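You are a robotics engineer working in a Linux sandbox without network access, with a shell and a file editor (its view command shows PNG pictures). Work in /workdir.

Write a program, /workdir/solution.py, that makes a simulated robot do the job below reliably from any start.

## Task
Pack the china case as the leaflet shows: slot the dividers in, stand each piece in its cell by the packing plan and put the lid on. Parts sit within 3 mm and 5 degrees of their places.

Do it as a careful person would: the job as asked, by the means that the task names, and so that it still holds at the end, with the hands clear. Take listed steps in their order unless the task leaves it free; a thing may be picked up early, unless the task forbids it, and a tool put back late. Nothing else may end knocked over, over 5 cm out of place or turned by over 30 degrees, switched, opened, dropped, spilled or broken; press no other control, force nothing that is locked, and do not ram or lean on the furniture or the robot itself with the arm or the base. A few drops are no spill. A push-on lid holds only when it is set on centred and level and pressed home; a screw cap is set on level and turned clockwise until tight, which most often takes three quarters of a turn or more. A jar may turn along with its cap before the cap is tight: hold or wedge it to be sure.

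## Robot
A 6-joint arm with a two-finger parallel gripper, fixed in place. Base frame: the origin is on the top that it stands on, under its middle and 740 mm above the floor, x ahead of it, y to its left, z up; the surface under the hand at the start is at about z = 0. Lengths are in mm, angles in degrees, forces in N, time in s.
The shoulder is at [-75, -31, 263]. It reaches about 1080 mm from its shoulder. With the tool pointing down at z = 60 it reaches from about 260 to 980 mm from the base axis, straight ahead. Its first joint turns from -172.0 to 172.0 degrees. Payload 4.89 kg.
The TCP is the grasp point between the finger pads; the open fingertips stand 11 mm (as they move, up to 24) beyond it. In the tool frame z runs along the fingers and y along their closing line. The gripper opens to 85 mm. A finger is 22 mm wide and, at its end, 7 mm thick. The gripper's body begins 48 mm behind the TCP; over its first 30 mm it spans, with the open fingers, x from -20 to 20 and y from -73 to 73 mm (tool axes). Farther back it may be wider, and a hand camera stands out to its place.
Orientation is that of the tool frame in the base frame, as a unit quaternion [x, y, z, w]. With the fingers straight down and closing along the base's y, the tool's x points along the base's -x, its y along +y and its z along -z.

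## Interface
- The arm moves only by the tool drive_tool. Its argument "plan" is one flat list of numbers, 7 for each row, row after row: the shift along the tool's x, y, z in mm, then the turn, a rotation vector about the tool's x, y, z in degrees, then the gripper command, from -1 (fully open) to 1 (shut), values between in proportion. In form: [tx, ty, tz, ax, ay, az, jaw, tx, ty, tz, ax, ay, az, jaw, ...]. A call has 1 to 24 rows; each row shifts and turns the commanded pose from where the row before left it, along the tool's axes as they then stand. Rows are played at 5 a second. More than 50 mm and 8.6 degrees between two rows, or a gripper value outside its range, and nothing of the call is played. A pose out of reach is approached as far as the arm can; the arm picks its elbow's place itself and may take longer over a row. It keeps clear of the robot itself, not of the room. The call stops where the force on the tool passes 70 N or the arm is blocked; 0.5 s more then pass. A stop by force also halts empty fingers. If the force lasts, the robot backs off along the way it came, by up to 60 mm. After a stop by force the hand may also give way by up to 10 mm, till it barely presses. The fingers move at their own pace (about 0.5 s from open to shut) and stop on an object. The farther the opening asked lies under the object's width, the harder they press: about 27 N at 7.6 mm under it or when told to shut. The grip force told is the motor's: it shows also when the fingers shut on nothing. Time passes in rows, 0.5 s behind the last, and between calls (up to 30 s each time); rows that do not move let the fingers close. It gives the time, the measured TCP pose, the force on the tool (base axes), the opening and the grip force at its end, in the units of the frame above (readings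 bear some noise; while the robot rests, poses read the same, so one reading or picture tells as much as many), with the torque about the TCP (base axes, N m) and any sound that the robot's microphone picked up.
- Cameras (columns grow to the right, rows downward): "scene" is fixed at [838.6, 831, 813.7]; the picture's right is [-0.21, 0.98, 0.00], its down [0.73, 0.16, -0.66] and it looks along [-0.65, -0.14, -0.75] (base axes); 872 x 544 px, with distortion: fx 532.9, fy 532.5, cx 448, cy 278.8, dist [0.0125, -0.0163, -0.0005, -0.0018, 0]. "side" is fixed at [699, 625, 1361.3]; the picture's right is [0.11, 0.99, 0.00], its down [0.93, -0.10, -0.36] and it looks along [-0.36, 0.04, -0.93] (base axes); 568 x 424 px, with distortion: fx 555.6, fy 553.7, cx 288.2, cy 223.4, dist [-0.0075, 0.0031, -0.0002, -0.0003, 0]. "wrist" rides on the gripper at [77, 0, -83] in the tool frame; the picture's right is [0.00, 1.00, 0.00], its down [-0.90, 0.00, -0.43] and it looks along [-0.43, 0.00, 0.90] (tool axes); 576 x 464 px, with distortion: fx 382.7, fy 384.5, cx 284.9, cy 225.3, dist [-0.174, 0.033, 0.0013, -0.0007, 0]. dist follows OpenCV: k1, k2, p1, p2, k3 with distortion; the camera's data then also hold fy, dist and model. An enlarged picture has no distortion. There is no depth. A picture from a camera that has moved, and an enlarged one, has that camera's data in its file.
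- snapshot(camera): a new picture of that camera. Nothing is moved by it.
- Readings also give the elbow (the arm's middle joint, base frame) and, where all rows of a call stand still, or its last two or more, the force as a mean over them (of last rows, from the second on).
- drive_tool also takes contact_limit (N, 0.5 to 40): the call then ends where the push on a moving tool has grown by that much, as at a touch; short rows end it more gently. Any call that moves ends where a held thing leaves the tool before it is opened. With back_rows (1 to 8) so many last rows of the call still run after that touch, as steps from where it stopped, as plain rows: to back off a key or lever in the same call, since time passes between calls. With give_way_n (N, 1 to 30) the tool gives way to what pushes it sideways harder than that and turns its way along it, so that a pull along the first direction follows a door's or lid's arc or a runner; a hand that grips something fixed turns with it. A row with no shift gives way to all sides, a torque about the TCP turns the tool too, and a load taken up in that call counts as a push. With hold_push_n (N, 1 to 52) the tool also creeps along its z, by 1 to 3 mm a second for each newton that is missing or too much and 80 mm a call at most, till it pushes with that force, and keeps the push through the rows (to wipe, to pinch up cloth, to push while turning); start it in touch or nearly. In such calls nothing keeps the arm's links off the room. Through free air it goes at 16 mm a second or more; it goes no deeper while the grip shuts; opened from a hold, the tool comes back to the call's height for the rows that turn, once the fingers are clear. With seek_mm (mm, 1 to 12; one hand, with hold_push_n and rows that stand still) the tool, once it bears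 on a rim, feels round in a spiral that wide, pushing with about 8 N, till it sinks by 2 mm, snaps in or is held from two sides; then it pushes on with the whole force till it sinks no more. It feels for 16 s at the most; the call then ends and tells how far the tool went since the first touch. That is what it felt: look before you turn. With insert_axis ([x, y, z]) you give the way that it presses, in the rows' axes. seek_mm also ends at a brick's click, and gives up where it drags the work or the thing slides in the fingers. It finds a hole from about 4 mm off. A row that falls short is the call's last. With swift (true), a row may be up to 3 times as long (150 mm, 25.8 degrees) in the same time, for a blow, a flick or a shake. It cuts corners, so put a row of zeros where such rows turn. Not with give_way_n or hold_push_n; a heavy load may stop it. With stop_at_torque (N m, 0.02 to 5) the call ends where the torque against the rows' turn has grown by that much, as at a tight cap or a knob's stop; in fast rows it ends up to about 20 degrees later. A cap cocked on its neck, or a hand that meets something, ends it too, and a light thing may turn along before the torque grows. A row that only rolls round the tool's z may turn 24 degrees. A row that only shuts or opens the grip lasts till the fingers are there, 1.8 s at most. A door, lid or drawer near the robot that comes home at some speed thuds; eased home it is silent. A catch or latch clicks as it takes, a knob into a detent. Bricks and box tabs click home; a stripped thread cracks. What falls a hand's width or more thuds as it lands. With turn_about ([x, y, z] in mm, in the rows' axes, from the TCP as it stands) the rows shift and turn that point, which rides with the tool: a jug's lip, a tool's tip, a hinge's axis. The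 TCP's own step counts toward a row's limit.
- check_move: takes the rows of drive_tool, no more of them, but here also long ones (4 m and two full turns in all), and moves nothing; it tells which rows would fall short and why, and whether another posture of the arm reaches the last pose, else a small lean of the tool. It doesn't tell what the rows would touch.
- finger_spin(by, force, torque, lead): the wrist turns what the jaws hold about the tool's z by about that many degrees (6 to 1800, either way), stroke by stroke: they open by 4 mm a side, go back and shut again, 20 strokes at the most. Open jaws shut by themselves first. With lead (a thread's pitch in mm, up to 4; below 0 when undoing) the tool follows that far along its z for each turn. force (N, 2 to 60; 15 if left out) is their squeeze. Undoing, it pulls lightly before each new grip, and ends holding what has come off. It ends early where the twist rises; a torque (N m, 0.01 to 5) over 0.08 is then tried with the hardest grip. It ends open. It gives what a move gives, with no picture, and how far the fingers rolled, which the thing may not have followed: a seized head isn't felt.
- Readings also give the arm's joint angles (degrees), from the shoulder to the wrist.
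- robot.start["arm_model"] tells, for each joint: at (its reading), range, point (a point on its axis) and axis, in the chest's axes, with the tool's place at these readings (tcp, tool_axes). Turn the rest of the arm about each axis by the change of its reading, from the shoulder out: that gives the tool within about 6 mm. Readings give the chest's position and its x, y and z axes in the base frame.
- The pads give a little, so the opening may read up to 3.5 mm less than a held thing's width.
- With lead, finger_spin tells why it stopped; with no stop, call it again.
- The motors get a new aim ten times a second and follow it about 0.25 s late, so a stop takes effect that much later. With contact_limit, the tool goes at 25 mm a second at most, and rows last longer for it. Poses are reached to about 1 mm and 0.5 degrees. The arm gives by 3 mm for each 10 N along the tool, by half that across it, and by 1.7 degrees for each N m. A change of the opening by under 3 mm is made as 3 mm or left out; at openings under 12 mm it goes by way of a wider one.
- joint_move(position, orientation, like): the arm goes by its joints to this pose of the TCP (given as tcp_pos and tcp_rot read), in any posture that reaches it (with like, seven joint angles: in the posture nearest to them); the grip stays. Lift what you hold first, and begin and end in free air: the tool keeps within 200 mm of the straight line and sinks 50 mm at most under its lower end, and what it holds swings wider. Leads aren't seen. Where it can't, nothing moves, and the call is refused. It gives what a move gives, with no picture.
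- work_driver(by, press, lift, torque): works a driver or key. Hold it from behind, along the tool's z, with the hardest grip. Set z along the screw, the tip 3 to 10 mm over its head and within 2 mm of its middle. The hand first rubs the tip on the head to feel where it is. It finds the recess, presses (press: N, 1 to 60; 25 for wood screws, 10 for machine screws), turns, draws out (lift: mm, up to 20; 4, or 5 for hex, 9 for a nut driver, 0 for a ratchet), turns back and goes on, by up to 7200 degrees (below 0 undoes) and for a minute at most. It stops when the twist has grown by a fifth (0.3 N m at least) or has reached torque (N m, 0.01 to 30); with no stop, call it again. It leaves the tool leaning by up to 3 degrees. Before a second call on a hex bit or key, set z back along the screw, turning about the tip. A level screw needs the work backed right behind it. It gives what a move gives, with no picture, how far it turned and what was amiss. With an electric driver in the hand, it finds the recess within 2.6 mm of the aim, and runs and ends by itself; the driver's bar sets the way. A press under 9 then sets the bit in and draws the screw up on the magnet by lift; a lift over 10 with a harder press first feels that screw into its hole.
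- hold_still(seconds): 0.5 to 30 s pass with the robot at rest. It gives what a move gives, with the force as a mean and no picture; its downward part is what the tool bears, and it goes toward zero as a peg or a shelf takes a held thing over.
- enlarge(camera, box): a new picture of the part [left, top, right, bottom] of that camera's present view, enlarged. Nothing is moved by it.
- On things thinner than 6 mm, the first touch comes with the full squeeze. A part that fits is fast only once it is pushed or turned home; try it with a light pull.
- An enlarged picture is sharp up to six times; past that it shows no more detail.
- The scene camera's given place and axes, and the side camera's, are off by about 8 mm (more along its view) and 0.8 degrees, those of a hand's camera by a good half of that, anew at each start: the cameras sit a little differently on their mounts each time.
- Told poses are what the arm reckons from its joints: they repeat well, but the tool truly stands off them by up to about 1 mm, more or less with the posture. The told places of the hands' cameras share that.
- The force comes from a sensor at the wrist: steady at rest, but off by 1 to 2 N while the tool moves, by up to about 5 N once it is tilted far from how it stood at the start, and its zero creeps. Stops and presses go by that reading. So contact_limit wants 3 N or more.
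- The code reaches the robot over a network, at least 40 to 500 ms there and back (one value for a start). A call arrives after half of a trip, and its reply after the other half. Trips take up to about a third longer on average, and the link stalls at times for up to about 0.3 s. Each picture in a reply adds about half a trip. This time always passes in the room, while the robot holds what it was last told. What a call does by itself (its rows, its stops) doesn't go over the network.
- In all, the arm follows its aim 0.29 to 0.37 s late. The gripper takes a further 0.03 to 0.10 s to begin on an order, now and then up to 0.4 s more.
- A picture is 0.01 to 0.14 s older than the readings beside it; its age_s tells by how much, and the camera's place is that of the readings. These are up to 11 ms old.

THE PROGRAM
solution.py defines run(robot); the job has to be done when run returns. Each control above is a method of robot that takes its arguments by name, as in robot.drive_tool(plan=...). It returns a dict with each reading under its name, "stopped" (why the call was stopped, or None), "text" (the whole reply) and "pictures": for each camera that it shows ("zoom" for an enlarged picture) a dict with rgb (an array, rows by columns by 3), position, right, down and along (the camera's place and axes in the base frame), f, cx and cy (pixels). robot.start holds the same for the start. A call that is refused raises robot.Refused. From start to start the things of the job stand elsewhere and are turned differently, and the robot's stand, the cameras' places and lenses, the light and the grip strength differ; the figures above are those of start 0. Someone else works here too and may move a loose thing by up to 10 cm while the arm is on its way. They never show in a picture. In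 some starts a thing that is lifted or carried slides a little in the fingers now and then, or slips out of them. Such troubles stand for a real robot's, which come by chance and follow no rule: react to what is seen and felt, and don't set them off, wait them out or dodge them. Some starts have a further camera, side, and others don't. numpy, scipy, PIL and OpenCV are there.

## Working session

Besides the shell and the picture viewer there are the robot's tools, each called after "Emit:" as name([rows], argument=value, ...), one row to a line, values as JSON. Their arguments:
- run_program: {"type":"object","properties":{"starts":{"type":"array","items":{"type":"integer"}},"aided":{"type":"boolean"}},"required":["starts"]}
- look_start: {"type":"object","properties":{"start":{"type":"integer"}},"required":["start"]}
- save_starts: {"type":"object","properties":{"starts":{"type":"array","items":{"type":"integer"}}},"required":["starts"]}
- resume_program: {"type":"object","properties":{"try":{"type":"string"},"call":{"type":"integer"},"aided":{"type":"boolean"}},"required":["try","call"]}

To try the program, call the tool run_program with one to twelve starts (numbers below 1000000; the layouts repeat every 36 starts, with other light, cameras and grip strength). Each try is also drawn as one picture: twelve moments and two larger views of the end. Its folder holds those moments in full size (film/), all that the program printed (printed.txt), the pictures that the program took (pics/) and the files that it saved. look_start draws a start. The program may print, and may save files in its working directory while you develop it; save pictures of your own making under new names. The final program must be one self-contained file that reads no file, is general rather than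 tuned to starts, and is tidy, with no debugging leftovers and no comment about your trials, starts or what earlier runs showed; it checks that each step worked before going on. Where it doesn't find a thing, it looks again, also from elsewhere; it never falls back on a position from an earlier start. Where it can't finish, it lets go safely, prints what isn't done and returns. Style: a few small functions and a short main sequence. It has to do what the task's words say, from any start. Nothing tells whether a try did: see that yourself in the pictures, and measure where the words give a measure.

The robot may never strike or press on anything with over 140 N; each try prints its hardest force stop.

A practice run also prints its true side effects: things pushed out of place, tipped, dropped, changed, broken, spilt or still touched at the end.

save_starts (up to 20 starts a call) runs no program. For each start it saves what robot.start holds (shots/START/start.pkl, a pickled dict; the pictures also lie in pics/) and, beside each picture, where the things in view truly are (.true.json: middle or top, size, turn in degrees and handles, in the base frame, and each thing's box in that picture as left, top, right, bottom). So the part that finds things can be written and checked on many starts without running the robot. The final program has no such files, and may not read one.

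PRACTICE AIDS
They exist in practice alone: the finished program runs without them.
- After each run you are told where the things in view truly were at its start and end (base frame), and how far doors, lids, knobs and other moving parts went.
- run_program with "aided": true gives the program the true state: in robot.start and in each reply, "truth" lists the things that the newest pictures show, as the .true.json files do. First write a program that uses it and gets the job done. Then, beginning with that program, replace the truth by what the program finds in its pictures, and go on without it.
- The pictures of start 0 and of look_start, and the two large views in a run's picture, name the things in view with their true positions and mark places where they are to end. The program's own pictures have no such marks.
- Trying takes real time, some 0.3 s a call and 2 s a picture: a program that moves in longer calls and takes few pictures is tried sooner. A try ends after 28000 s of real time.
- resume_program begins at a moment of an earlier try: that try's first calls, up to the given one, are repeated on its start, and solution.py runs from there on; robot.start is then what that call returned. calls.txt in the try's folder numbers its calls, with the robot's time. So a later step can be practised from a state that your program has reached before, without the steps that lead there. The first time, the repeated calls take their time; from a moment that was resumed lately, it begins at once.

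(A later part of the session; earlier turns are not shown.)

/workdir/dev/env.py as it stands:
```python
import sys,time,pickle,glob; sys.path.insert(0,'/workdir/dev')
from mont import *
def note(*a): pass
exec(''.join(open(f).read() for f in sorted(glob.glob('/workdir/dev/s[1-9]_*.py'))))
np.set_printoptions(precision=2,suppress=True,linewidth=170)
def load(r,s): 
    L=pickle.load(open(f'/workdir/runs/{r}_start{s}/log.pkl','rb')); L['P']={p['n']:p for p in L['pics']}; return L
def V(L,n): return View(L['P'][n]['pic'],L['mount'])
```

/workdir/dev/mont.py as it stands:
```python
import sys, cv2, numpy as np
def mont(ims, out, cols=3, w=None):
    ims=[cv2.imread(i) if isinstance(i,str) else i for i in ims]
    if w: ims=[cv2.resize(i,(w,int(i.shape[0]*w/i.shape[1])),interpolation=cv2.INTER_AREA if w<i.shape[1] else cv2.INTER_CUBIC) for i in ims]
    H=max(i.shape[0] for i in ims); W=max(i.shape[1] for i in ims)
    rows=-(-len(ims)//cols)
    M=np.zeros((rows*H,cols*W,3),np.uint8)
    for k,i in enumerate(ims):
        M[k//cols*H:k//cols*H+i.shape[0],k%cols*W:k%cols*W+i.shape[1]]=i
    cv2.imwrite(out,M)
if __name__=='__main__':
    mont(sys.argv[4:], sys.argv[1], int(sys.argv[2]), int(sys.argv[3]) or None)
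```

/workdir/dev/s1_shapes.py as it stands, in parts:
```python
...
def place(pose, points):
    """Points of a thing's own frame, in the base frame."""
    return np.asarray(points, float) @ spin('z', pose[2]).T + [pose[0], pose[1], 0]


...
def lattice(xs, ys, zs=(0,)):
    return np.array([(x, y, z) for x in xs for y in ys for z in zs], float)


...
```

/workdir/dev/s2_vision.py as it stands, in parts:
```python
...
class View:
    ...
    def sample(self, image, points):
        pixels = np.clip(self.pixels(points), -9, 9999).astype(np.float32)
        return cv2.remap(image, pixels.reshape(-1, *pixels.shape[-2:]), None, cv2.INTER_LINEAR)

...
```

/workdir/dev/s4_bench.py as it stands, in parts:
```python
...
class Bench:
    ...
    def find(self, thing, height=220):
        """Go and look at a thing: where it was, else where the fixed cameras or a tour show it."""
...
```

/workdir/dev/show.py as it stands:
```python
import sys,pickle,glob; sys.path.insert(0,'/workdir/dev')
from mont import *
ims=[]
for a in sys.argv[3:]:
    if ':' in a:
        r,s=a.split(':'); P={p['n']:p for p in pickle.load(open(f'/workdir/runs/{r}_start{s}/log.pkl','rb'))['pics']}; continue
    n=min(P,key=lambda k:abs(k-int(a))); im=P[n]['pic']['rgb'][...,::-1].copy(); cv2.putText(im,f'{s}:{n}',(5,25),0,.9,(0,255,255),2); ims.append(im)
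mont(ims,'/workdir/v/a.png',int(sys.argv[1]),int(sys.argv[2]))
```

Emit:
run_program(starts=[2,3,4,5,6,7,8,9,10,11], aided=true)

```text
start 2: the program ran to its end; ended at 369 s after 202 calls; force stops 0; side effects: none; picture: runs/015_start2/film.png
truly, at the start (base frame, mm): china case middle [503.0, -250.0, 25.0], turned -138.0 degrees; long divider middle [470.0, 36.0, 26.0], turned -64.0 degrees; short divider middle [375.0, 70.0, 26.0], turned -64.0 degrees; short divider middle [440.0, -61.0, 26.0], turned -64.0 degrees; short divider middle [439.0, 20.0, 26.0], turned -64.0 degrees; egg cup middle [656.0, -286.0, 31.0], turned 64.0 degrees; egg cup middle [652.0, -556.0, 31.0], turned 36.0 degrees; egg cup middle [554.0, -402.0, 31.0], turned 121.0 degrees; egg cup middle [837.0, -555.0, 31.0], turned 27.0 degrees; cordial cup middle [611.0, -507.0, 32.0], turned -47.0 degrees; cordial cup middle [896.0, -451.0, 32.0], turned -5.0 degrees; salt shaker middle [796.0, -443.0, 33.0], turned -133.0 degrees; pepper shaker middle [713.0, -217.0, 33.0], turned -24.0 degrees; china case lid middle [264.0, -170.0, 33.0], turned -38.0 degrees; divider rack middle [439.0, 20.0, 9.0], turned -64.0 degrees; leaflet middle [672.0, 110.0, 133.0], turned -47.0 degrees
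truly, at the end (base frame, mm): china case middle [503.0, -250.0, 25.0], turned -138.0 degrees; long divider middle [503.0, -251.0, 29.0], turned -138.0 degrees; short divider middle [378.0, 70.0, 26.0], turned -64.0 degrees; short divider middle [441.0, -60.0, 26.0], turned -64.0 degrees; short divider middle [443.0, 22.0, 26.0], turned -64.0 degrees; egg cup middle [656.0, -286.0, 31.0], turned 64.0 degrees; egg cup middle [652.0, -556.0, 31.0], turned 36.0 degrees; egg cup middle [554.0, -402.0, 31.0], turned 121.0 degrees; egg cup middle [837.0, -555.0, 31.0], turned 27.0 degrees; cordial cup middle [611.0, -507.0, 32.0], turned -47.0 degrees; cordial cup middle [896.0, -451.0, 32.0], turned -5.0 degrees; salt shaker middle [796.0, -443.0, 33.0], turned -133.0 degrees; pepper shaker middle [713.0, -217.0, 33.0], turned -24.0 degrees; china case lid middle [264.0, -170.0, 33.0], turned -38.0 degrees; divider rack middle [441.0, 21.0, 9.0], turned -64.0 degrees; leaflet middle [672.0, 110.0, 133.0], turned -47.0 degrees
CRASH ^^^^^^^^^^^^^^^^^^^^^^^^^^^^^^^^^^^^^^^
  File "solution.py", line 685, in choose
    require(best[1], 'the hand cannot get there')
    ~~~~~~~^^^^^^^^^^^^^^^^^^^^^^^^^^^^^^^^^^^^^^
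  File "solution.py", line 638, in require
    raise Setback(otherwise)
<run_path>.Setback: the hand cannot get there

start 3: the program ran to its end; ended at 650 s after 343 calls; force stops 0; side effects: none; picture: runs/015_start3/film.png
truly, at the start (base frame, mm): china case middle [590.0, -160.0, 25.0], turned 41.0 degrees; long divider middle [549.0, 143.0, 26.0], turned -52.0 degrees; short divider middle [449.0, 157.0, 26.0], turned -52.0 degrees; short divider middle [539.0, 43.0, 26.0], turned -52.0 degrees; short divider middle [521.0, 122.0, 26.0], turned -52.0 degrees; egg cup middle [895.0, -209.0, 31.0], turned -78.0 degrees; egg cup middle [808.0, -639.0, 31.0], turned 176.0 degrees; egg cup middle [723.0, -529.0, 31.0], turned 168.0 degrees; egg cup middle [1055.0, -330.0, 31.0], turned -158.0 degrees; cordial cup middle [795.0, -394.0, 32.0], turned 42.0 degrees; cordial cup middle [814.0, -496.0, 32.0], turned -75.0 degrees; salt shaker middle [915.0, -486.0, 33.0], turned 41.0 degrees; pepper shaker middle [762.0, -328.0, 33.0], turned 115.0 degrees; china case lid middle [375.0, -41.0, 33.0], turned -21.0 degrees; divider rack middle [521.0, 122.0, 9.0], turned -52.0 degrees
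truly, at the end (base frame, mm): china case middle [591.0, -161.0, 25.0], turned 42.0 degrees; long divider middle [591.0, -162.0, 29.0], turned -138.0 degrees; short divider middle [549.0, -199.0, 29.0], turned -48.0 degrees; short divider middle [633.0, -124.0, 29.0], turned -48.0 degrees; short divider middle [591.0, -161.0, 29.0], turned -48.0 degrees; egg cup middle [635.0, -84.0, 39.0], turned -75.0 degrees; egg cup middle [511.0, -197.0, 39.0], turned -164.0 degrees; egg cup middle [589.0, -202.0, 39.0], turned 126.0 degrees; egg cup middle [593.0, -122.0, 39.0], turned -152.0 degrees; cordial cup middle [631.0, -163.0, 40.0], turned 46.0 degrees; cordial cup middle [546.0, -238.0, 40.0], turned -73.0 degrees; salt shaker middle [671.0, -125.0, 41.0], turned 45.0 degrees; pepper shaker middle [551.0, -159.0, 41.0], turned 119.0 degrees; china case lid middle [590.0, -161.0, 73.0], turned 42.0 degrees; divider rack middle [522.0, 122.0, 9.0], turned -52.0 degrees; leaflet middle [738.0, 197.0, 133.0], turned -44.0 degrees

start 4: the program ran to its end; ended at 618 s after 348 calls; force stops 0; side effects: none; picture: runs/015_start4/film.png
truly, at the start (base frame, mm): china case middle [390.0, -418.0, 25.0], turned 3.0 degrees; long divider middle [508.0, -150.0, 26.0], turned -83.0 degrees; short divider middle [430.0, -86.0, 26.0], turned -83.0 degrees; short divider middle [447.0, -231.0, 26.0], turned -83.0 degrees; short divider middle [473.0, -154.0, 26.0], turned -83.0 degrees; egg cup middle [328.0, -787.0, 31.0], turned -23.0 degrees; egg cup middle [246.0, -895.0, 31.0], turned -26.0 degrees; egg cup middle [200.0, -493.0, 31.0], turned 171.0 degrees; egg cup middle [221.0, -755.0, 31.0], turned -16.0 degrees; cordial cup middle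 [180.0, -597.0, 32.0], turned 111.0 degrees; cordial cup middle [85.0, -439.0, 32.0], turned 77.0 degrees; salt shaker middle [548.0, -567.0, 33.0], turned -85.0 degrees; pepper shaker middle [278.0, -603.0, 33.0], turned 153.0 degrees; china case lid middle [311.0, -147.0, 33.0], turned -95.0 degrees; leaflet middle [663.0, -271.0, 133.0], turned -90.0 degrees; divider rack middle [473.0, -154.0, 9.0], turned -83.0 degrees
truly, at the end (base frame, mm): china case middle [389.0, -417.0, 25.0], turned 3.0 degrees; long divider middle [389.0, -417.0, 29.0], turned 3.0 degrees; short divider middle [389.0, -417.0, 29.0], turned -87.0 degrees; short divider middle [444.0, -413.0, 29.0], turned -87.0 degrees; short divider middle [333.0, -420.0, 29.0], turned -87.0 degrees; egg cup middle [303.0, -394.0, 39.0], turned -20.0 degrees; egg cup middle [471.0, -386.0, 39.0], turned -22.0 degrees; egg cup middle [362.0, -447.0, 39.0], turned 138.0 degrees; egg cup middle [415.0, -388.0, 39.0], turned -13.0 degrees; cordial cup middle [419.0, -443.0, 40.0], turned 118.0 degrees; cordial cup middle [307.0, -448.0, 40.0], turned 84.0 degrees; salt shaker middle [475.0, -441.0, 41.0], turned -105.0 degrees; pepper shaker middle [360.0, -391.0, 41.0], turned 120.0 degrees; china case lid middle [388.0, -417.0, 73.0], turned -177.0 degrees; leaflet middle [663.0, -271.0, 133.0], turned -90.0 degrees; divider rack middle [473.0, -154.0, 9.0], turned -83.0 degrees

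start 5: the program ran to its end; ended at 681 s after 336 calls; force stops 0; side effects: none; picture: runs/015_start5/film.png
truly, at the start (base frame, mm): china case middle [577.0, -242.0, 25.0], turned -160.0 degrees; long divider middle [552.0, 106.0, 26.0], turned -71.0 degrees; short divider middle [462.0, 152.0, 26.0], turned -71.0 degrees; short divider middle [509.0, 14.0, 26.0], turned -71.0 degrees; short divider middle [519.0, 94.0, 26.0], turned -71.0 degrees; egg cup middle [746.0, -344.0, 31.0], turned 4.0 degrees; egg cup middle [899.0, -210.0, 31.0], turned -112.0 degrees; egg cup middle [822.0, -395.0, 31.0], turned 115.0 degrees; egg cup middle [916.0, -486.0, 31.0], turned -2.0 degrees; cordial cup middle [999.0, -427.0, 32.0], turned -76.0 degrees; cordial cup middle [917.0, -314.0, 32.0], turned 97.0 degrees; salt shaker middle [575.0, -481.0, 33.0], turned -141.0 degrees; pepper shaker middle [800.0, -156.0, 33.0], turned 63.0 degrees; china case lid middle [315.0, -120.0, 33.0], turned -28.0 degrees; divider rack middle [519.0, 94.0, 9.0], turned -71.0 degrees; leaflet middle [768.0, 159.0, 133.0], turned -46.0 degrees
truly, at the end (base frame, mm): china case middle [578.0, -236.0, 25.0], turned -159.0 degrees; long divider middle [578.0, -235.0, 29.0], turned -159.0 degrees; short divider middle [630.0, -216.0, 29.0], turned -69.0 degrees; short divider middle [577.0, -235.0, 29.0], turned -70.0 degrees; short divider middle [525.0, -255.0, 29.0], turned -69.0 degrees; egg cup middle [509.0, -293.0, 39.0], turned 7.0 degrees; egg cup middle [666.0, -234.0, 39.0], turned -109.0 degrees; egg cup middle [594.0, -202.0, 39.0], turned 73.0 degrees; egg cup middle [561.0, -274.0, 39.0], turned -45.0 degrees; cordial cup middle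 [543.0, -220.0, 40.0], turned -55.0 degrees; cordial cup middle [646.0, -181.0, 40.0], turned -178.0 degrees; salt shaker middle [489.0, -241.0, 41.0], turned -137.0 degrees; pepper shaker middle [613.0, -254.0, 41.0], turned 67.0 degrees; china case lid middle [579.0, -236.0, 73.0], turned 21.0 degrees; divider rack middle [519.0, 94.0, 9.0], turned -71.0 degrees

start 6: the program ran to its end; ended at 628 s after 335 calls; force stops 0; side effects: none; picture: runs/015_start6/film.png
truly, at the start (base frame, mm): china case middle [641.0, -166.0, 25.0], turned -55.0 degrees; long divider middle [511.0, 178.0, 26.0], turned -52.0 degrees; short divider middle [410.0, 193.0, 26.0], turned -52.0 degrees; short divider middle [500.0, 78.0, 26.0], turned -52.0 degrees; short divider middle [483.0, 157.0, 26.0], turned -52.0 degrees; egg cup middle [695.0, -569.0, 31.0], turned -12.0 degrees; egg cup middle [859.0, -402.0, 31.0], turned 35.0 degrees; egg cup middle [531.0, -342.0, 31.0], turned 21.0 degrees; egg cup middle [960.0, -402.0, 31.0], turned -56.0 degrees; cordial cup middle [487.0, -449.0, 32.0], turned 116.0 degrees; cordial cup middle [430.0, -290.0, 32.0], turned -33.0 degrees; salt shaker middle [728.0, -391.0, 33.0], turned -18.0 degrees; pepper shaker middle [883.0, -211.0, 33.0], turned -92.0 degrees; china case lid middle [315.0, -70.0, 33.0], turned -66.0 degrees; leaflet middle [747.0, 179.0, 133.0], turned -44.0 degrees; divider rack middle [483.0, 157.0, 9.0], turned -52.0 degrees
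truly, at the end (base frame, mm): china case middle [635.0, -167.0, 25.0], turned -55.0 degrees; long divider middle [635.0, -167.0, 29.0], turned -55.0 degrees; short divider middle [603.0, -121.0, 29.0], turned 35.0 degrees; short divider middle [635.0, -166.0, 29.0], turned 35.0 degrees; short divider middle [667.0, -213.0, 29.0], turned 35.0 degrees; egg cup middle [708.0, -218.0, 39.0], turned -8.0 degrees; egg cup middle [612.0, -83.0, 39.0], turned 39.0 degrees; egg cup middle [599.0, -160.0, 39.0], turned -19.0 degrees; egg cup middle [675.0, -173.0, 39.0], turned -51.0 degrees; cordial cup middle [629.0, -205.0, 40.0], turned 120.0 degrees; cordial cup middle [564.0, -114.0, 40.0], turned -29.0 degrees; salt shaker middle [662.0, -252.0, 41.0], turned -15.0 degrees; pepper shaker middle [643.0, -128.0, 41.0], turned -88.0 degrees; china case lid middle [636.0, -167.0, 73.0], turned -55.0 degrees; leaflet middle [747.0, 179.0, 133.0], turned -44.0 degrees; divider rack middle [483.0, 157.0, 9.0], turned -52.0 degrees

start 7: the program ran to its end; ended at 886 s after 452 calls; force stops 0; side effects: none; picture: runs/015_start7/film.png
truly, at the start (base frame, mm): china case middle [578.0, -140.0, 25.0], turned -45.0 degrees; long divider middle [484.0, 157.0, 26.0], turned -40.0 degrees; short divider middle [383.0, 151.0, 26.0], turned -40.0 degrees; short divider middle [494.0, 56.0, 26.0], turned -40.0 degrees; short divider middle [461.0, 130.0, 26.0], turned -40.0 degrees; egg cup middle [470.0, -215.0, 31.0], turned 22.0 degrees; egg cup middle [647.0, -357.0, 31.0], turned 4.0 degrees; egg cup middle [858.0, -399.0, 31.0], turned -29.0 degrees; egg cup middle [723.0, -131.0, 31.0], turned -33.0 degrees; cordial cup middle [789.0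, -261.0, 32.0], turned -15.0 degrees; cordial cup middle [820.0, -136.0, 32.0], turned -175.0 degrees; salt shaker middle [907.0, -243.0, 33.0], turned 135.0 degrees; pepper shaker middle [911.0, -347.0, 33.0], turned 18.0 degrees; china case lid middle [308.0, -17.0, 33.0], turned -66.0 degrees
truly, at the end (base frame, mm): china case middle [577.0, -143.0, 25.0], turned -45.0 degrees; long divider middle [576.0, -143.0, 29.0], turned -45.0 degrees; short divider middle [537.0, -104.0, 29.0], turned 45.0 degrees; short divider middle [615.0, -183.0, 29.0], turned 45.0 degrees; short divider middle [576.0, -144.0, 29.0], turned 45.0 degrees; egg cup middle [538.0, -64.0, 39.0], turned 7.0 degrees; egg cup middle [537.0, -143.0, 39.0], turned -26.0 degrees; egg cup middle [616.0, -143.0, 39.0], turned -74.0 degrees; cordial cup middle [575.0, -182.0, 40.0], turned -12.0 degrees; cordial cup middle [497.0, -102.0, 40.0], turned -171.0 degrees; salt shaker middle [615.0, -223.0, 41.0], turned 139.0 degrees; pepper shaker middle [576.0, -104.0, 41.0], turned 15.0 degrees; china case lid middle [577.0, -144.0, 73.0], turned -45.0 degrees; packing plan middle [900.0, -12.0, 113.0], turned -45.0 degrees; divider rack middle [460.0, 130.0, 9.0], turned -41.0 degrees

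start 8: the program ran to its end; ended at 648 s after 372 calls; force stops 0; side effects: none; picture: runs/015_start8/film.png
truly, at the start (base frame, mm): china case middle [624.0, -154.0, 25.0], turned 31.0 degrees; long divider middle [559.0, 122.0, 26.0], turned -63.0 degrees; short divider middle [463.0, 154.0, 26.0], turned -63.0 degrees; short divider middle [530.0, 25.0, 26.0], turned -63.0 degrees; short divider middle [528.0, 106.0, 26.0], turned -63.0 degrees; egg cup middle [746.0, -17.0, 31.0], turned -65.0 degrees; egg cup middle [771.0, -286.0, 31.0], turned -134.0 degrees; egg cup middle [841.0, -162.0, 31.0], turned -15.0 degrees; egg cup middle [883.0, -300.0, 31.0], turned -94.0 degrees; cordial cup middle [768.0, -418.0, 32.0], turned 75.0 degrees; cordial cup middle [763.0, -529.0, 32.0], turned 174.0 degrees; salt shaker middle [843.0, -624.0, 33.0], turned 116.0 degrees; pepper shaker middle [853.0, -463.0, 33.0], turned 151.0 degrees; china case lid middle [368.0, -21.0, 33.0], turned -32.0 degrees
truly, at the end (base frame, mm): china case middle [624.0, -155.0, 25.0], turned 31.0 degrees; long divider middle [624.0, -155.0, 29.0], turned -149.0 degrees; short divider middle [575.0, -184.0, 29.0], turned -59.0 degrees; short divider middle [624.0, -155.0, 29.0], turned -59.0 degrees; short divider middle [672.0, -127.0, 29.0], turned -59.0 degrees; egg cup middle [536.0, -175.0, 39.0], turned -104.0 degrees; egg cup middle [682.0, -88.0, 39.0], turned -130.0 degrees; egg cup middle [614.0, -194.0, 39.0], turned -11.0 degrees; egg cup middle [633.0, -117.0, 39.0], turned -139.0 degrees; cordial cup middle [566.0, -222.0, 40.0], turned 78.0 degrees; cordial cup middle [662.0, -164.0, 40.0], turned -178.0 degrees; salt shaker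 middle [711.0, -136.0, 41.0], turned 40.0 degrees; pepper shaker middle [585.0, -145.0, 41.0], turned 139.0 degrees; china case lid middle [624.0, -155.0, 73.0], turned 31.0 degrees; leaflet middle [784.0, 148.0, 133.0], turned -45.0 degrees; divider rack middle [528.0, 106.0, 9.0], turned -63.0 degrees

start 9: the program ran to its end; ended at 319 s after 208 calls; force stops 0; side effects: none; picture: runs/015_start9/film.png
truly, at the start (base frame, mm): china case middle [568.0, -203.0, 25.0], turned 19.0 degrees; long divider middle [511.0, 139.0, 26.0], turned -56.0 degrees; short divider middle [412.0, 161.0, 26.0], turned -56.0 degrees; short divider middle [493.0, 39.0, 26.0], turned -56.0 degrees; short divider middle [481.0, 120.0, 26.0], turned -56.0 degrees; egg cup middle [596.0, -428.0, 31.0], turned -37.0 degrees; egg cup middle [795.0, -320.0, 31.0], turned 140.0 degrees; egg cup middle [930.0, -379.0, 31.0], turned -37.0 degrees; egg cup middle [711.0, -77.0, 31.0], turned -76.0 degrees; cordial cup middle [836.0, -247.0, 32.0], turned -174.0 degrees; cordial cup middle [675.0, -323.0, 32.0], turned 75.0 degrees; salt shaker middle [824.0, -463.0, 33.0], turned -77.0 degrees; pepper shaker middle [1014.0, -367.0, 33.0], turned -51.0 degrees; china case lid middle [293.0, -27.0, 33.0], turned -38.0 degrees
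truly, at the end (base frame, mm): china case middle [568.0, -204.0, 25.0], turned 19.0 degrees; long divider middle [567.0, -204.0, 29.0], turned 19.0 degrees; short divider middle [514.0, -223.0, 29.0], turned -71.0 degrees; short divider middle [567.0, -204.0, 29.0], turned -71.0 degrees; short divider middle [475.0, 115.0, 26.0], turned -57.0 degrees; egg cup middle [596.0, -428.0, 31.0], turned -37.0 degrees; egg cup middle [795.0, -320.0, 31.0], turned 140.0 degrees; egg cup middle [930.0, -379.0, 31.0], turned -37.0 degrees; egg cup middle [711.0, -77.0, 31.0], turned -76.0 degrees; cordial cup middle [836.0, -247.0, 32.0], turned -174.0 degrees; cordial cup middle [675.0, -323.0, 32.0], turned 75.0 degrees; salt shaker middle [824.0, -463.0, 33.0], turned -77.0 degrees; pepper shaker middle [1014.0, -367.0, 33.0], turned -51.0 degrees; china case lid middle [293.0, -27.0, 33.0], turned -38.0 degrees; divider rack middle [476.0, 116.0, 9.0], turned -57.0 degrees; leaflet middle [686.0, 207.0, 133.0], turned -43.0 degrees
CRASH step(bench, *details)
  File "solution.py", line 924, in slot_divider
    require(found, f'no {item.name} is in the rack')
    ~~~~~~~^^^^^^^^^^^^^^^^^^^^^^^^^^^^^^^^^^^^^^^^^
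  File "solution.py", line 638, in require
    raise Setback(otherwise)
<run_path>.Setback: no short divider is in the rack

start 10: the program ran to its end; ended at 620 s after 267 calls; force stops 2, the hardest at 96 N; side effects: none; picture: runs/015_start10/film.png
truly, at the start (base frame, mm): china case middle [593.0, -168.0, 25.0], turned -41.0 degrees; long divider middle [484.0, 165.0, 26.0], turned -46.0 degrees; short divider middle [383.0, 169.0, 26.0], turned -46.0 degrees; short divider middle [484.0, 63.0, 26.0], turned -46.0 degrees; short divider middle [459.0, 140.0, 26.0], turned -46.0 degrees; egg cup middle [962.0, -295.0, 31.0], turned 172.0 degrees; egg cup middle [911.0, -444.0, 31.0], turned -41.0 degrees; egg cup middle [819.0, -513.0, 31.0], turned -107.0 degrees; egg cup middle [1054.0, -324.0, 31.0], turned -172.0 degrees; cordial cup middle [685.0, -402.0, 32.0], turned -52.0 degrees; cordial cup middle [598.0, -354.0, 32.0], turned 67.0 degrees; salt shaker middle [851.0, -317.0, 33.0], turned 164.0 degrees; pepper shaker middle [428.0, -193.0, 33.0], turned 110.0 degrees; china case lid middle [349.0, -24.0, 33.0], turned -37.0 degrees; leaflet middle [737.0, 176.0, 133.0], turned -42.0 degrees; divider rack middle [459.0, 140.0, 9.0], turned -46.0 degrees
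truly, at the end (base frame, mm): china case middle [595.0, -169.0, 25.0], turned -41.0 degrees; long divider middle [595.0, -169.0, 29.0], turned -41.0 degrees; short divider middle [553.0, -133.0, 29.0], turned -131.0 degrees; short divider middle [638.0, -205.0, 29.0], turned -131.0 degrees; short divider middle [595.0, -169.0, 29.0], turned -131.0 degrees; egg cup middle [551.0, -92.0, 39.0], turned 158.0 degrees; egg cup middle [867.0, -381.0, 20.0], turned -176.0 degrees; egg cup middle [634.0, -167.0, 39.0], turned -98.0 degrees; egg cup middle [555.0, -170.0, 39.0], turned -154.0 degrees; cordial cup middle [685.0, -402.0, 32.0], turned -52.0 degrees; cordial cup middle [598.0, -354.0, 32.0], turned 67.0 degrees; salt shaker middle [851.0, -317.0, 33.0], turned 164.0 degrees; pepper shaker middle [428.0, -193.0, 33.0], turned 110.0 degrees; china case lid middle [349.0, -24.0, 33.0], turned -37.0 degrees; leaflet middle [737.0, 176.0, 133.0], turned -42.0 degrees; divider rack middle [459.0, 140.0, 9.0], turned -46.0 degrees
CRASH equire(arm.move(corner), 'the arm was stopped on its way, or lost its load')
    ~~~~~~~^^^^^^^^^^^^^^^^^^^^^^^^^^^^^^^^^^^^^^^^^^^^^^^^^^^^^^^^^^^^^^^^^^^^^^
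  File "solution.py", line 638, in require
    raise Setback(otherwise)
<run_path>.Setback: the arm was stopped on its way, or lost its load

start 11: the program ran to its end; ended at 144 s after 106 calls; force stops 0; side effects: none; picture: runs/015_start11/film.png
truly, at the start (base frame, mm): china case middle [552.0, -96.0, 25.0], turned -134.0 degrees; long divider middle [443.0, 134.0, 26.0], turned -37.0 degrees; short divider middle [343.0, 122.0, 26.0], turned -37.0 degrees; short divider middle [459.0, 34.0, 26.0], turned -37.0 degrees; short divider middle [422.0, 106.0, 26.0], turned -37.0 degrees; egg cup middle [890.0, -260.0, 31.0], turned 50.0 degrees; egg cup middle [541.0, -427.0, 31.0], turned -126.0 degrees; egg cup middle [775.0, -478.0, 31.0], turned -10.0 degrees; egg cup middle [757.0, -115.0, 31.0], turned 130.0 degrees; cordial cup middle [695.0, -320.0, 32.0], turned 55.0 degrees; cordial cup middle [868.0, -394.0, 32.0], turned 97.0 degrees; salt shaker middle [605.0, -276.0, 33.0], turned -91.0 degrees; pepper shaker middle [789.0, -183.0, 33.0], turned 63.0 degrees; china case lid middle [280.0, -21.0, 33.0], turned -36.0 degrees; divider rack middle [422.0, 106.0, 9.0], turned -37.0 degrees; leaflet middle [643.0, 273.0, 133.0], turned -48.0 degrees
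truly, at the end (base frame, mm): china case middle [552.0, -96.0, 25.0], turned -134.0 degrees; long divider middle [496.0, 162.0, 2.0], turned -33.0 degrees; short divider middle [343.0, 122.0, 26.0], turned -37.0 degrees; short divider middle [459.0, 34.0, 26.0], turned -37.0 degrees; short divider middle [422.0, 106.0, 26.0], turned -37.0 degrees; egg cup middle [890.0, -260.0, 31.0], turned 50.0 degrees; egg cup middle [541.0, -427.0, 31.0], turned -126.0 degrees; egg cup middle [775.0, -478.0, 31.0], turned -10.0 degrees; egg cup middle [757.0, -115.0, 31.0], turned 130.0 degrees; cordial cup middle [695.0, -320.0, 32.0], turned 55.0 degrees; cordial cup middle [868.0, -394.0, 32.0], turned 97.0 degrees; salt shaker middle [605.0, -276.0, 33.0], turned -91.0 degrees; pepper shaker middle [789.0, -183.0, 33.0], turned 63.0 degrees; china case lid middle [280.0, -21.0, 33.0], turned -36.0 degrees; divider rack middle [422.0, 106.0, 9.0], turned -37.0 degrees; leaflet middle [643.0, 273.0, 133.0], turned -48.0 degrees
CRASH  step(bench, *details)
  File "solution.py", line 924, in slot_divider
    require(found, f'no {item.name} is in the rack')
    ~~~~~~~^^^^^^^^^^^^^^^^^^^^^^^^^^^^^^^^^^^^^^^^^
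  File "solution.py", line 638, in require
    raise Setback(otherwise)
<run_path>.Setback: no long divider is in the rack
```

```bash
cd /workdir; python3 dev/sum.py 015 16 | cut -c1-190
```

```text
== 015_start2
  @70 # WARN tight (-8, None)
  @70 # SETBACK the hand cannot get there
  @98 # WARN tight (-8, None)
  @98 # SETBACK the hand cannot get there
  @106 # wiggled 1 1.6
  @129 # WARN tight (-8, None)
  @129 # SETBACK the hand cannot get there
  @157 # WARN tight (-8, None)
  @157 # SETBACK the hand cannot get there
  @185 # WARN tight (-8, None)
  @185 # SETBACK the hand cannot get there
  @201 Traceback (most recent call last):
  @201 <run_path>.Setback: the hand cannot get there
  @201 # cpu 13
== 015_start3
  @50 # wiggled 1 0.2
  @80 # wiggled 1 -0.8
  @156 # SETBACK the yellow egg cup is no longer there
  # slid lid [-2.7  0.6  0.4 -0.5] 0.63 0   china case lid [  1.3   0.1 -34.8] yaw 0 tilt 0
  @331 # wiggled 1 1.4
  @342 # cpu 15
== 015_start4
  @55 # wiggled 1 0.1
  @117 # wiggled 1 22.4
  @119 # wiggled 1.6 1.2
  @150 # wiggled 1 27.8
  @152 # wiggled 1.6 -0.6
  @233 # SETBACK the pepper shaker is no longer there
  SHIFT@285 cordial cup [ -0.3   0.1 -36.    1. ]->[  0.1  -0.1 -30.6   0. ]
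  # slid cordial cup [-0.4  0.2  6.4 -0.6] 0.72 0   cordial cup [  0.1  -0.1 -30.6] yaw 36 tilt 0
  # sits [0.7 1.4] red 0.82 0.95
  # sits [ 0.3 -1.5] blue 0.8 0.96
  # sits [0.4 1.5] red 0.84 0.93
  # slid lid [-3.5 -0.4 -0.8 -0. ] 0.7 -10   china case lid [ -2.9  -0.6 -35.5] yaw 0 tilt 0
  @333 # wiggled 1 3.5
  @335 # wiggled 1.6 2.8
  @347 # cpu 15
== 015_start5
  @50 # wiggled 1 0.2
  @82 # wiggled 1 38.9
  @84 # wiggled 1.6 28.5
  @86 # wiggled 2.4 1.0
  @119 # wiggled 1 33.7
  @121 # wiggled 1.6 0.2
  @154 # wiggled 1 31.7
  @156 # wiggled 1.6 0.1
  # slid yellow egg cup [ 0.1 -0.5 -0.6 -3.9] 0.77 -30   egg cup [ -5.6  -0.1 -36.3] yaw 69 tilt 0
  # sits [-0.6 -2.4] yellow 0.94 0.85
  # sits [-0.8 -2.5] yellow 0.89 0.91
  # sits [-0.3 -2.1] blue 0.82 0.88
  # sits [-0.6 -1.8] blue 0.81 0.96
  # sits [-1.  -2.3] dark 0.84 0.92
  # sits [-1.2 -2.1] white 0.94 0.98
  @335 # cpu 14
== 015_start6
  @52 # wiggled 1 30.5
  @54 # wiggled 1.6 1.6
  @85 # wiggled 1 19.4
  @87 # wiggled 1.6 -0.6
  @119 # wiggled 1 31.4
  @121 # wiggled 1.6 1.1
  @155 # wiggled 1 27.2
  @157 # wiggled 1.6 -0.0
  # sits [ 0.8 -1.3] blue 0.85 0.89
  # sits [ 2.7 -0.3] yellow 0.87 0.87
  # sits [ 2.2 -0.7] blue 0.89 0.91
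  # sits [2.8 1.1] blue 0.89 0.93
  # sits [ 2.4 -0.2] white 0.88 0.9
  # sits [1.8 0.2] red 0.87 0.92
  @323 # wiggled 1 -0.2
  @334 # cpu 13
== 015_start7
  @52 # wiggled 1 0.1
  @86 # wiggled 1 22.2
  @88 # wiggled 1.6 -0.2
  @120 # wiggled 1 26.1
  @122 # wiggled 1.6 0.5
  @154 # wiggled 1 0.3
  # slid lid [-4.5 -0.5 -0.8 -0.1] 0.76 -20   china case lid [ -3.6  -0.2 -35. ] yaw 0 tilt 0
  SHIFT@323 china case lid [ -4.   -0.  -35.7   0. ]->[ -4.3  -0.2 -35.6   2. ]
  @325 # wiggled 1 5.4
  @327 # wiggled 1.6 5.0
  @329 # wiggled 2.4 4.1
  @329 # SETBACK the lid does not go on
  SHIFT@334 china case lid [ -4.1   0.3 -35.3   2. ]->[ -3.6  -0.2 -35.3   0. ]
  # slid lid [-7.  -1.1 -1.4 -0. ] 0.77 -20   china case lid [ -6.4  -0.4 -35.6] yaw -0 tilt 0
  @364 # wiggled 1 5.0
  @366 # wiggled 1.6 4.8
== 015_start8
  SHIFT@42 long divider [ 37.6   0.6 -21.8   0. ]->[ 37.5  -0.2 -23.3   3. ]
  @50 # wiggled 1 7.4
  @80 # wiggled 1 -0.3
  # sits [-1.  -1.9] blue 0.9 0.88
  @220 # SETBACK the blue egg cup stands off the middle of its cell
  SHIFT@275 salt shaker [ -5.6   0.1 -34.3   0. ]->[ -6.9   0.7 -34.7   4. ]
  # sits [-0.6 -2.4] white 0.73 0.96
  @282 # SETBACK the salt shaker stands off the middle of its cell
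  # sits [-1.7 -0.7] blue 0.83 0.98
  # slid lid [-2.8 -0.4 -4.2  0. ] 0.56 0   china case lid [ -2.1   0.7 -39.3] yaw 0 tilt 0
  @371 # cpu 16
== 015_start9
  @52 # wiggled 1 -0.0
  SLIP 103 t190 r7  [480.8  54.1 161.6] h123.6 F [-0.1, -0.7, -0.3] T [0.12, 
  @103 # SETBACK the short divider slipped out of the fingers
  @147 # SETBACK no short divider is in the rack
  @160 # SETBACK no short divider is in the rack
  @173 # SETBACK no short divider is in the rack
  @186 # SETBACK no short divider is in the rack
  @199 # SETBACK no short divider is in the rack
  @207 Traceback (most recent call last):
  @207 <run_path>.Setback: no short divider is in the rack
  @207 # cpu 15
== 015_start10
  @84 # wiggled 1 6.0
  @115 # wiggled 1 0.8
  @145 # wiggled 1 0.4
  SLIP 213 t497 r6  [ 906.5 -444.2  159.9] h-179.8 F [0.4, 0.8, -0.9] T [-0.1
  @213 # SETBACK the blue egg cup slipped out of the fingers
  @262 # SETBACK the arm was stopped on its way, or lost its load
  @266 Traceback (most recent call last):
  @266 <run_path>.Setback: the arm was stopped on its way, or lost its load
  @266 Traceback (most recent call last):
  @266 <run_path>.Setback: the arm was stopped on its way, or lost its load
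  @266 # cpu 24
== 015_start11
  SLIP 43 t73 r24  [482.4  91.7 169.4] h115.9 F [-0.9, 0.0, 0.1] T [-0.01, -0
  @43 # SETBACK the arm was stopped on its way, or lost its load
  @58 # SETBACK no long divider is in the rack
  @71 # SETBACK no long divider is in the rack
  @84 # SETBACK no long divider is in the rack
  @97 # SETBACK no long divider is in the rack
  @105 Traceback (most recent call last):
  @105 <run_path>.Setback: no long divider is in the rack
  @105 # cpu 12
```

```bash
cd /workdir; sed -n '/^5[5-9] /,/^71 /p' runs/015_start2/log.txt | cut -c1-150 | tail -24; grep '# final' runs/015_start6/log.txt | cut -c1-400; echo; sed -n '/^25[6-9] /,/^266 /p' runs/015_start10/log.txt | cut -c1-170; grep glimpse runs/015_start10/log.txt; python3 dev/show.py 3 520 015:9 104 140 146 015:11 44 50 57
```

```text
# pressed -0.2
58 t110 r1  [ 514.4 -239.5  169.6] h42.6 F [-0.2, 0.1, -0.4] T [-0.02, -0.01, -0.02] o 85.2  
# go [12 12 12 12]
59 t113 r13  [ 502.7 -250.1  220.4] h-47.6 F [0.0, -0.4, -0.1] T [0.08, 0.01, -0.02] o 85.2  
60 pic wrist 
# pin case [1.89 1.89] [ 502.8 -250.3  222.4]
61 t115 r1  [ 502.7 -250.   220.4] h-47.5 F [0.1, -0.4, 0.3] T [0.06, 0.02, -0.01] o 85.2  
# go [12 12 12 12]
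62 t118 r11  [438.4  20.8 220.9] h26.3 F [0.1, 0.0, -0.1] T [0.0, 0.0, 0.01] o 85.2  
63 pic wrist 
# pin rack [2.07 2.07] [438.3  20.5 116.4]
# approach short divider [366.  87.  48.] 116 0
64 t120 r1  [438.4  20.6 220.8] h26.2 F [-0.4, 0.0, -0.5] T [0.0, -0.07, 0.02] o 19.5  
# go [12 12 12 12]
65 t124 r13  [366.   87.  169.9] h116.6 F [0.1, -0.5, 0.1] T [0.08, 0.0, -0.01] o 19.5  
66 t125 r2  [365.1  87.6  98.6] h116.6 F [-0.3, 0.1, -0.2] T [0.02, -0.04, 0.0] o 19.5  
67 t126 r1  [366.5  86.6  93. ] h116.7 F [0.0, 0.5, 0.5] T [-0.08, -0.01, 0.01] o 19.5  
68 t129 r10 contact=4 [365.3  86.9  47.7] h116.2 F [0.0, -0.8, -0.2] T [0.12, 0.0, 0.01] o 19.5  
69 t130 r1  [365.2  87.   47.8] h116.3 F [1.0, -0.2, 0.6] T [0.1, -0.03, 0.05] o 4.0  | short divider [-20.    0.1 -21.8] yaw -0 tilt 0
# gripped short divider
70 t132 r7  [365.5  87.1 170.6] h116.2 F [0.1, -0.2, -0.5] T [0.04, 0.01, -0.01] o 4.0  | short divider [-19.1  -0.1 -21.6] yaw -0 tilt 0
# WARN tight (-8, None)
# SETBACK the hand cannot get there
71 t134 r1  [365.5  87.1 170.4] h116.2 F [0.1, 0.1, -1.0] T [0.01, 0.0, -0.01] o 4.0  | short divider [-19.1  -0.1 -21.4] yaw -0 tilt 0
# final [('china case', [635.0, -167.0, 25.0], -55.0, 0), ('long divider', [635.0, -167.0, 29.0], -55.0, 0), ('short divider', [603.0, -121.0, 29.0], 35.0, 0), ('short divider', [635.0, -166.0, 29.0], 35.0, 0), ('short divider', [667.0, -213.0, 29.0], 35.0, 0), ('egg cup', [708.0, -218.0, 39.0], -8.0, 0), ('egg cup', [612.0, -83.0, 39.0], 39.0, 0), ('egg cup', [599.0, -160.0, 39.0], -19.0, 0), ('e

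256 t599 r9  [ 523.8 -639.4  329.4] h-53.9 F [0.2, -0.1, -0.5] T [-0.02, 0.01, 0.02] o 84.8  
257 pic wrist 
# go [12 12 12 12]
258 t603 r11  [ 770.7 -347.3  331.8] h-26.2 F [0.7, 0.5, 0.1] T [-0.09, 0.06, 0.02] o 84.8  
259 pic wrist 
# go [12 12 12 12]
260 t609 r11  [850.3  26.8 331.9] h1.9 F [-0.3, 0.3, -0.4] T [-0.06, -0.09, 0.01] o 84.8  
261 pic wrist 
# go [12 12 12 12]
262 t614 r11  [766.7 299.8 330. ] h20.9 F [-0.3, 0.3, 0.1] T [-0.09, -0.04, 0.02] o 84.8 stopped in row 11: the force on the tool passed it 
# SETBACK the arm was stopped on its way, or lost its load
263 t615 r1  [767.2 297.3 329.9] h21.1 F [-2.6, -2.4, 1.9] T [0.22, -0.36, -0.06] o 84.8  
264 t616 r1  [767.2 297.2 329.9] h21.1 F [-2.6, -2.5, 2.0] T [0.22, -0.35, -0.05] o 84.8  
265 pic scene 
# go [12 12 12 12]
266 t619 r2  [765.  295.6 289.7] h21.1 F [-0.9, -0.6, -1.5] T [0.0, -0.06, 0.02] o 84.8 stopped in row 2: the force on the tool passed its 
# glimpse plan 1.11 [1021. -193.  315.]
# glimpse leaflet 0.83 [667. 107. 315.]
# glimpse lid 0.84 [361. -31. 145.]
# glimpse rack 0.89 [475. 137. 135.]
# glimpse case 0.79 [ 607. -175.  140.]
```

View /workdir/v/a.png

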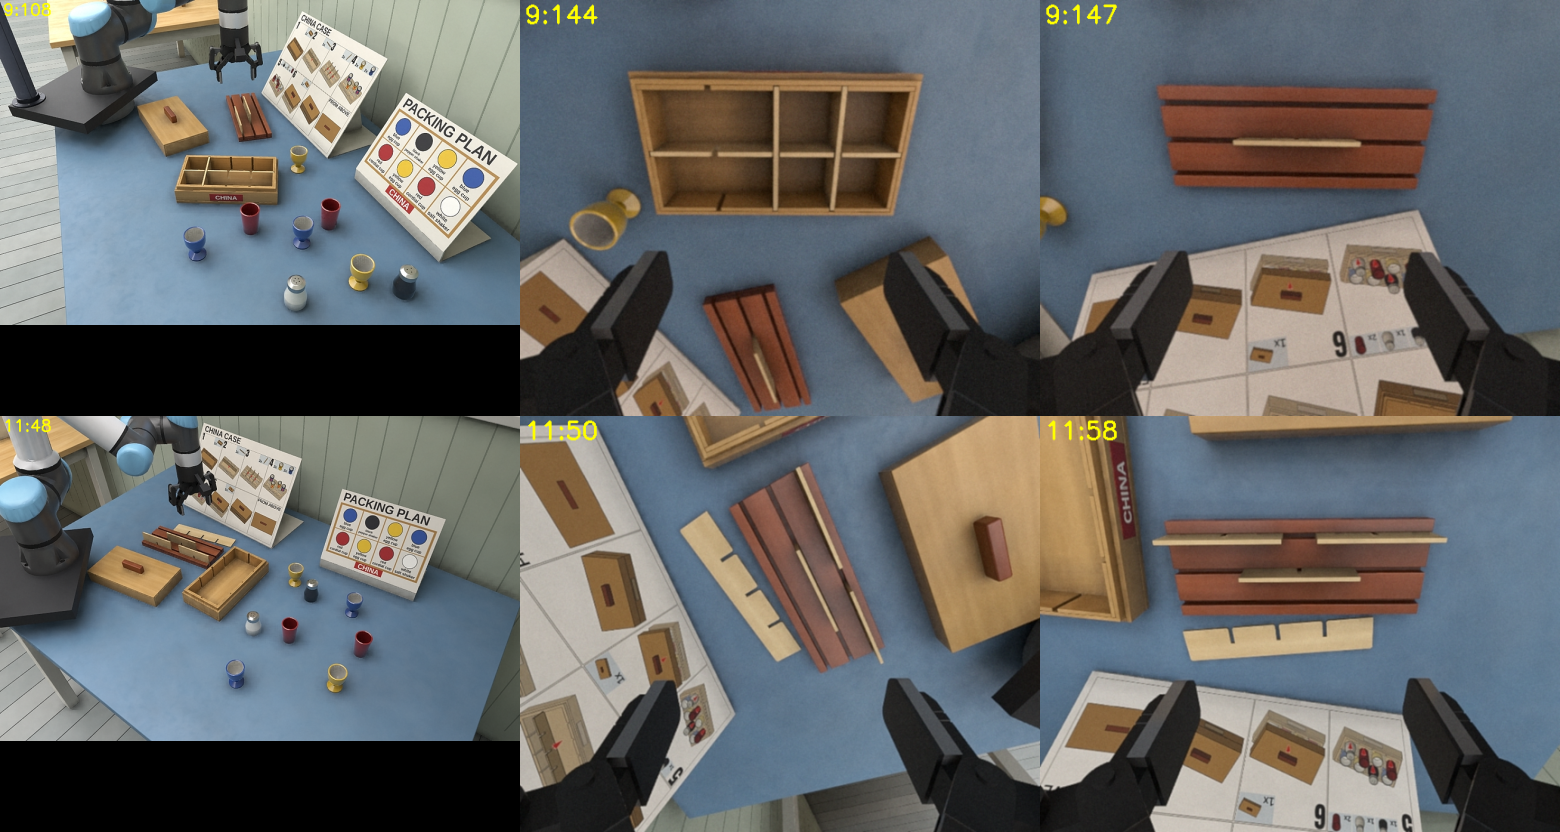

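```bash
cd /workdir
cat > /tmp/a.py <<'E'
exec(open('/workdir/dev/env.py').read())
L=load('015',2); print(L['poses'])
L=load('015',9); v=V(L,147); rack=L['poses']['rack']; along=np.arange(-170,171.)
light = v.sample(v.rgb, place(rack, lattice(along, np.arange(-10, 11), (47,))))[0, :, 1]
light = np.log(light.reshape(len(along), -1) + 8); print(light[150].round(1))
ridge = np.max([light[:, k - 1:k + 2].mean(1) - np.maximum(light[:, k - 4], light[:, k + 4]) for k in range(6, 15)], 0)
print(ridge[100:240:8].round(2))
E
python3 /tmp/a.py; grep glimpse runs/015_start2/log.txt; for s in 3 4 7 8; do grep -B1 'slid lid' runs/015_start$s/log.txt | grep pic | cut -c1-80; done
```

```text
{'plan': array([ 885.89, -232.85,  305.  ]), 'leaflet': array([603.89,  49.15, 310.  ]), 'lid': array([ 261.89, -154.85,  140.  ]), 'rack': array([440.03,  21.1 , 116.  ]), 'case': array([ 502.81, -250.11,  222.5 ])}
[4.  4.  4.  4.  4.  4.  4.  4.  4.  3.9 3.9 3.8 3.9 4.3 4.8 5.  5.1 5.1 4.9 4.7 4.4]
[ 0.02  0.03 -0.02  0.01 -0.05 -0.03  0.04 -0.02  0.02 -0.02 -0.07 -0.02 -0.04 -0.08 -0.03 -0.02  0.09  0.06]
# glimpse plan 1.13 [ 886. -233.  305.]
# glimpse leaflet 0.8 [604.  49. 310.]
# glimpse lid 0.88 [ 262. -155.  140.]
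# glimpse rack 0.89 [442.  31. 115.]
# glimpse case 0.86 [ 502. -239.   45.]
324 pic wrist | china case lid [  1.3   0.1 -34.8] yaw 0 tilt 0
326 pic wrist | china case lid [ -2.9  -0.6 -35.5] yaw 0 tilt 0
318 pic wrist | china case lid [ -3.6  -0.2 -35. ] yaw 0 tilt 0
357 pic wrist | china case lid [ -6.4  -0.4 -35.6] yaw -0 tilt 0
397 pic wrist | china case lid [ -6.1   0.1 -36.1] yaw 0 tilt 1
436 pic wrist | china case lid [ -5.6  -0.2 -35.1] yaw 0 tilt 0
356 pic wrist | china case lid [ -2.1   0.7 -39.3] yaw 0 tilt 0
```

```bash
cd /workdir; python3 dev/show.py 3 520 015:3 324 015:4 326 015:7 318 357 015:8 356 015:5 316; sed -n '/approach lid/,/SETBACK/p' runs/015_start7/log.txt | head -34 | cut -c1-175 | grep -v '^# go'
```

```text
# approach lid [310. -20.  67.] 294 -20
310 t604 r1  [300.6  -1.4 219.5] h25.1 F [-1.2, -0.8, -0.8] T [0.13, -0.15, -0.02] o 36.7  
311 t607 r14  [310.  -20.1 170.6] h-66.4 F [-1.3, 0.0, -0.4] T [0.02, -0.15, -0.08] o 36.4  
312 t608 r2  [309.5 -19.5 118.3] h-66.9 F [-1.0, -0.2, -0.6] T [0.06, -0.1, -0.07] o 36.4  
313 t610 r1  [309.4 -20.7 111.6] h-66.4 F [-1.5, 0.0, 0.5] T [-0.02, -0.2, -0.08] o 36.4  
314 t612 r9 contact=4 [309.9 -19.9  67.7] h-66.4 F [-1.6, -0.4, -0.1] T [0.07, -0.19, -0.11] o 36.4  
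315 t614 r1  [310.1 -20.   68.6] h-66.4 F [-2.1, -0.2, 4.0] T [-0.09, -0.14, -0.2] o 16.0  | china case lid [ -3.2   0.2 -35.6] yaw 0 tilt 0
# gripped lid
316 t616 r6  [309.8 -19.2 169.6] h-66.4 F [-1.6, 0.1, -2.6] T [0.01, -0.18, -0.11] o 16.0  | china case lid [ -3.7  -0.4 -35.6] yaw 0 tilt 0
317 t618 r9  [ 592.7 -160.4  169. ] h-45.4 F [-2.4, 0.4, -1.9] T [-0.06, -0.31, -0.1] o 16.0  | china case lid [ -3.6  -0.2 -35. ] yaw 0 tilt 0
318 pic wrist | china case lid [ -3.6  -0.2 -35. ] yaw 0 tilt 0
# slid lid [-4.5 -0.5 -0.8 -0.1] 0.76 -20
319 t620 r1  [ 581.3 -149.2  170.8] h-45.5 F [-1.7, -0.1, -2.2] T [0.03, -0.23, -0.09] o 16.0  | china case lid [ -3.9   0.6 -35.8] yaw 1 tilt 0
320 t622 r9 contact=4 [ 581.7 -147.9  129.6] h-45.5 F [-2.2, 0.1, -1.5] T [-0.03, -0.31, -0.09] o 16.0  | china case lid [ -4.    0.1 -35.6] yaw -1 tilt 0
321 t624 r2  [ 582.  -147.7  130.6] h-45.4 F [-1.8, 0.5, -1.7] T [-0.06, -0.24, -0.06] o 16.0  | china case lid [ -4.   -0.2 -35.6] yaw 0 tilt 0
322 t625 r2  [ 581.8 -148.8  129.7] h-45.4 F [-2.0, -0.3, -1.6] T [0.05, -0.28, -0.09] o 16.0  | china case lid [ -4.   -0.  -35.7] yaw 0 tilt 0
323 t628 r12 contact=3 [ 582.2 -148.9  113.6] h-45.3 F [-2.0, 0.1, 0.3] T [-0.09, -0.31, -0.05] o 16.0 stopped in row 11: the force on the tool changed b | china case lid [ -4
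324 t634 r24 hold_pu=3.5 insert_=[-0.3509187409553546, -0.0028082780195239215, 0.9364017037686729] [ 581.  -148.3  113.4] h-45.4 F [-5.7, 3.4, 4.4] T [0.0, -0.17, 0.05] o 16.0
325 t635 r4 contact=3 [ 581.  -148.4  113.4] h-45.4 F [-1.5, 0.2, 0.5] T [0.1, -0.16, 0.03] o 16.0 stopped in row 3: the force on the tool changed by | china case lid [ -4.5  
# wiggled 1 5.4
326 t641 r24 hold_pu=3.5 insert_=[-0.3435454139705426, 0.0006884998508917134, 0.9391358125999477] [ 580.9 -148.   113. ] h-45.4 F [-6.7, 2.3, 1.8] T [-0.06, -0.16, 0.01] o 16.
327 t642 r4 contact=3 [ 580.9 -148.   113. ] h-45.4 F [-2.2, 0.7, -0.7] T [0.02, -0.24, -0.18] o 16.0 stopped in row 2: the force on the tool changed by | china case lid [ -4.
# wiggled 1.6 5.0
328 t648 r24 hold_pu=3.5 insert_=[-0.3415370164972971, -0.00020584150204346063, 0.939868301407916] [ 581.3 -146.8  112. ] h-45.6 F [-4.3, 4.5, 2.1] T [0.04, -0.24, -0.11] o 16
329 t649 r3 contact=3 [ 581.3 -146.9  112.1] h-45.5 F [-2.3, 2.1, 0.0] T [0.03, -0.36, -0.11] o 16.0 stopped in row 2: the force on the tool changed by | china case lid [ -4.4
# wiggled 2.4 4.1
# seated 4.1
# SETBACK the lid does not go on
# approach lid [308. -22.  67.] 294 -20
349 t683 r1  [308.5 -16.7 220.2] h-156.5 F [-1.2, -0.6, -0.9] T [0.1, -0.16, -0.01] o 36.4  
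```

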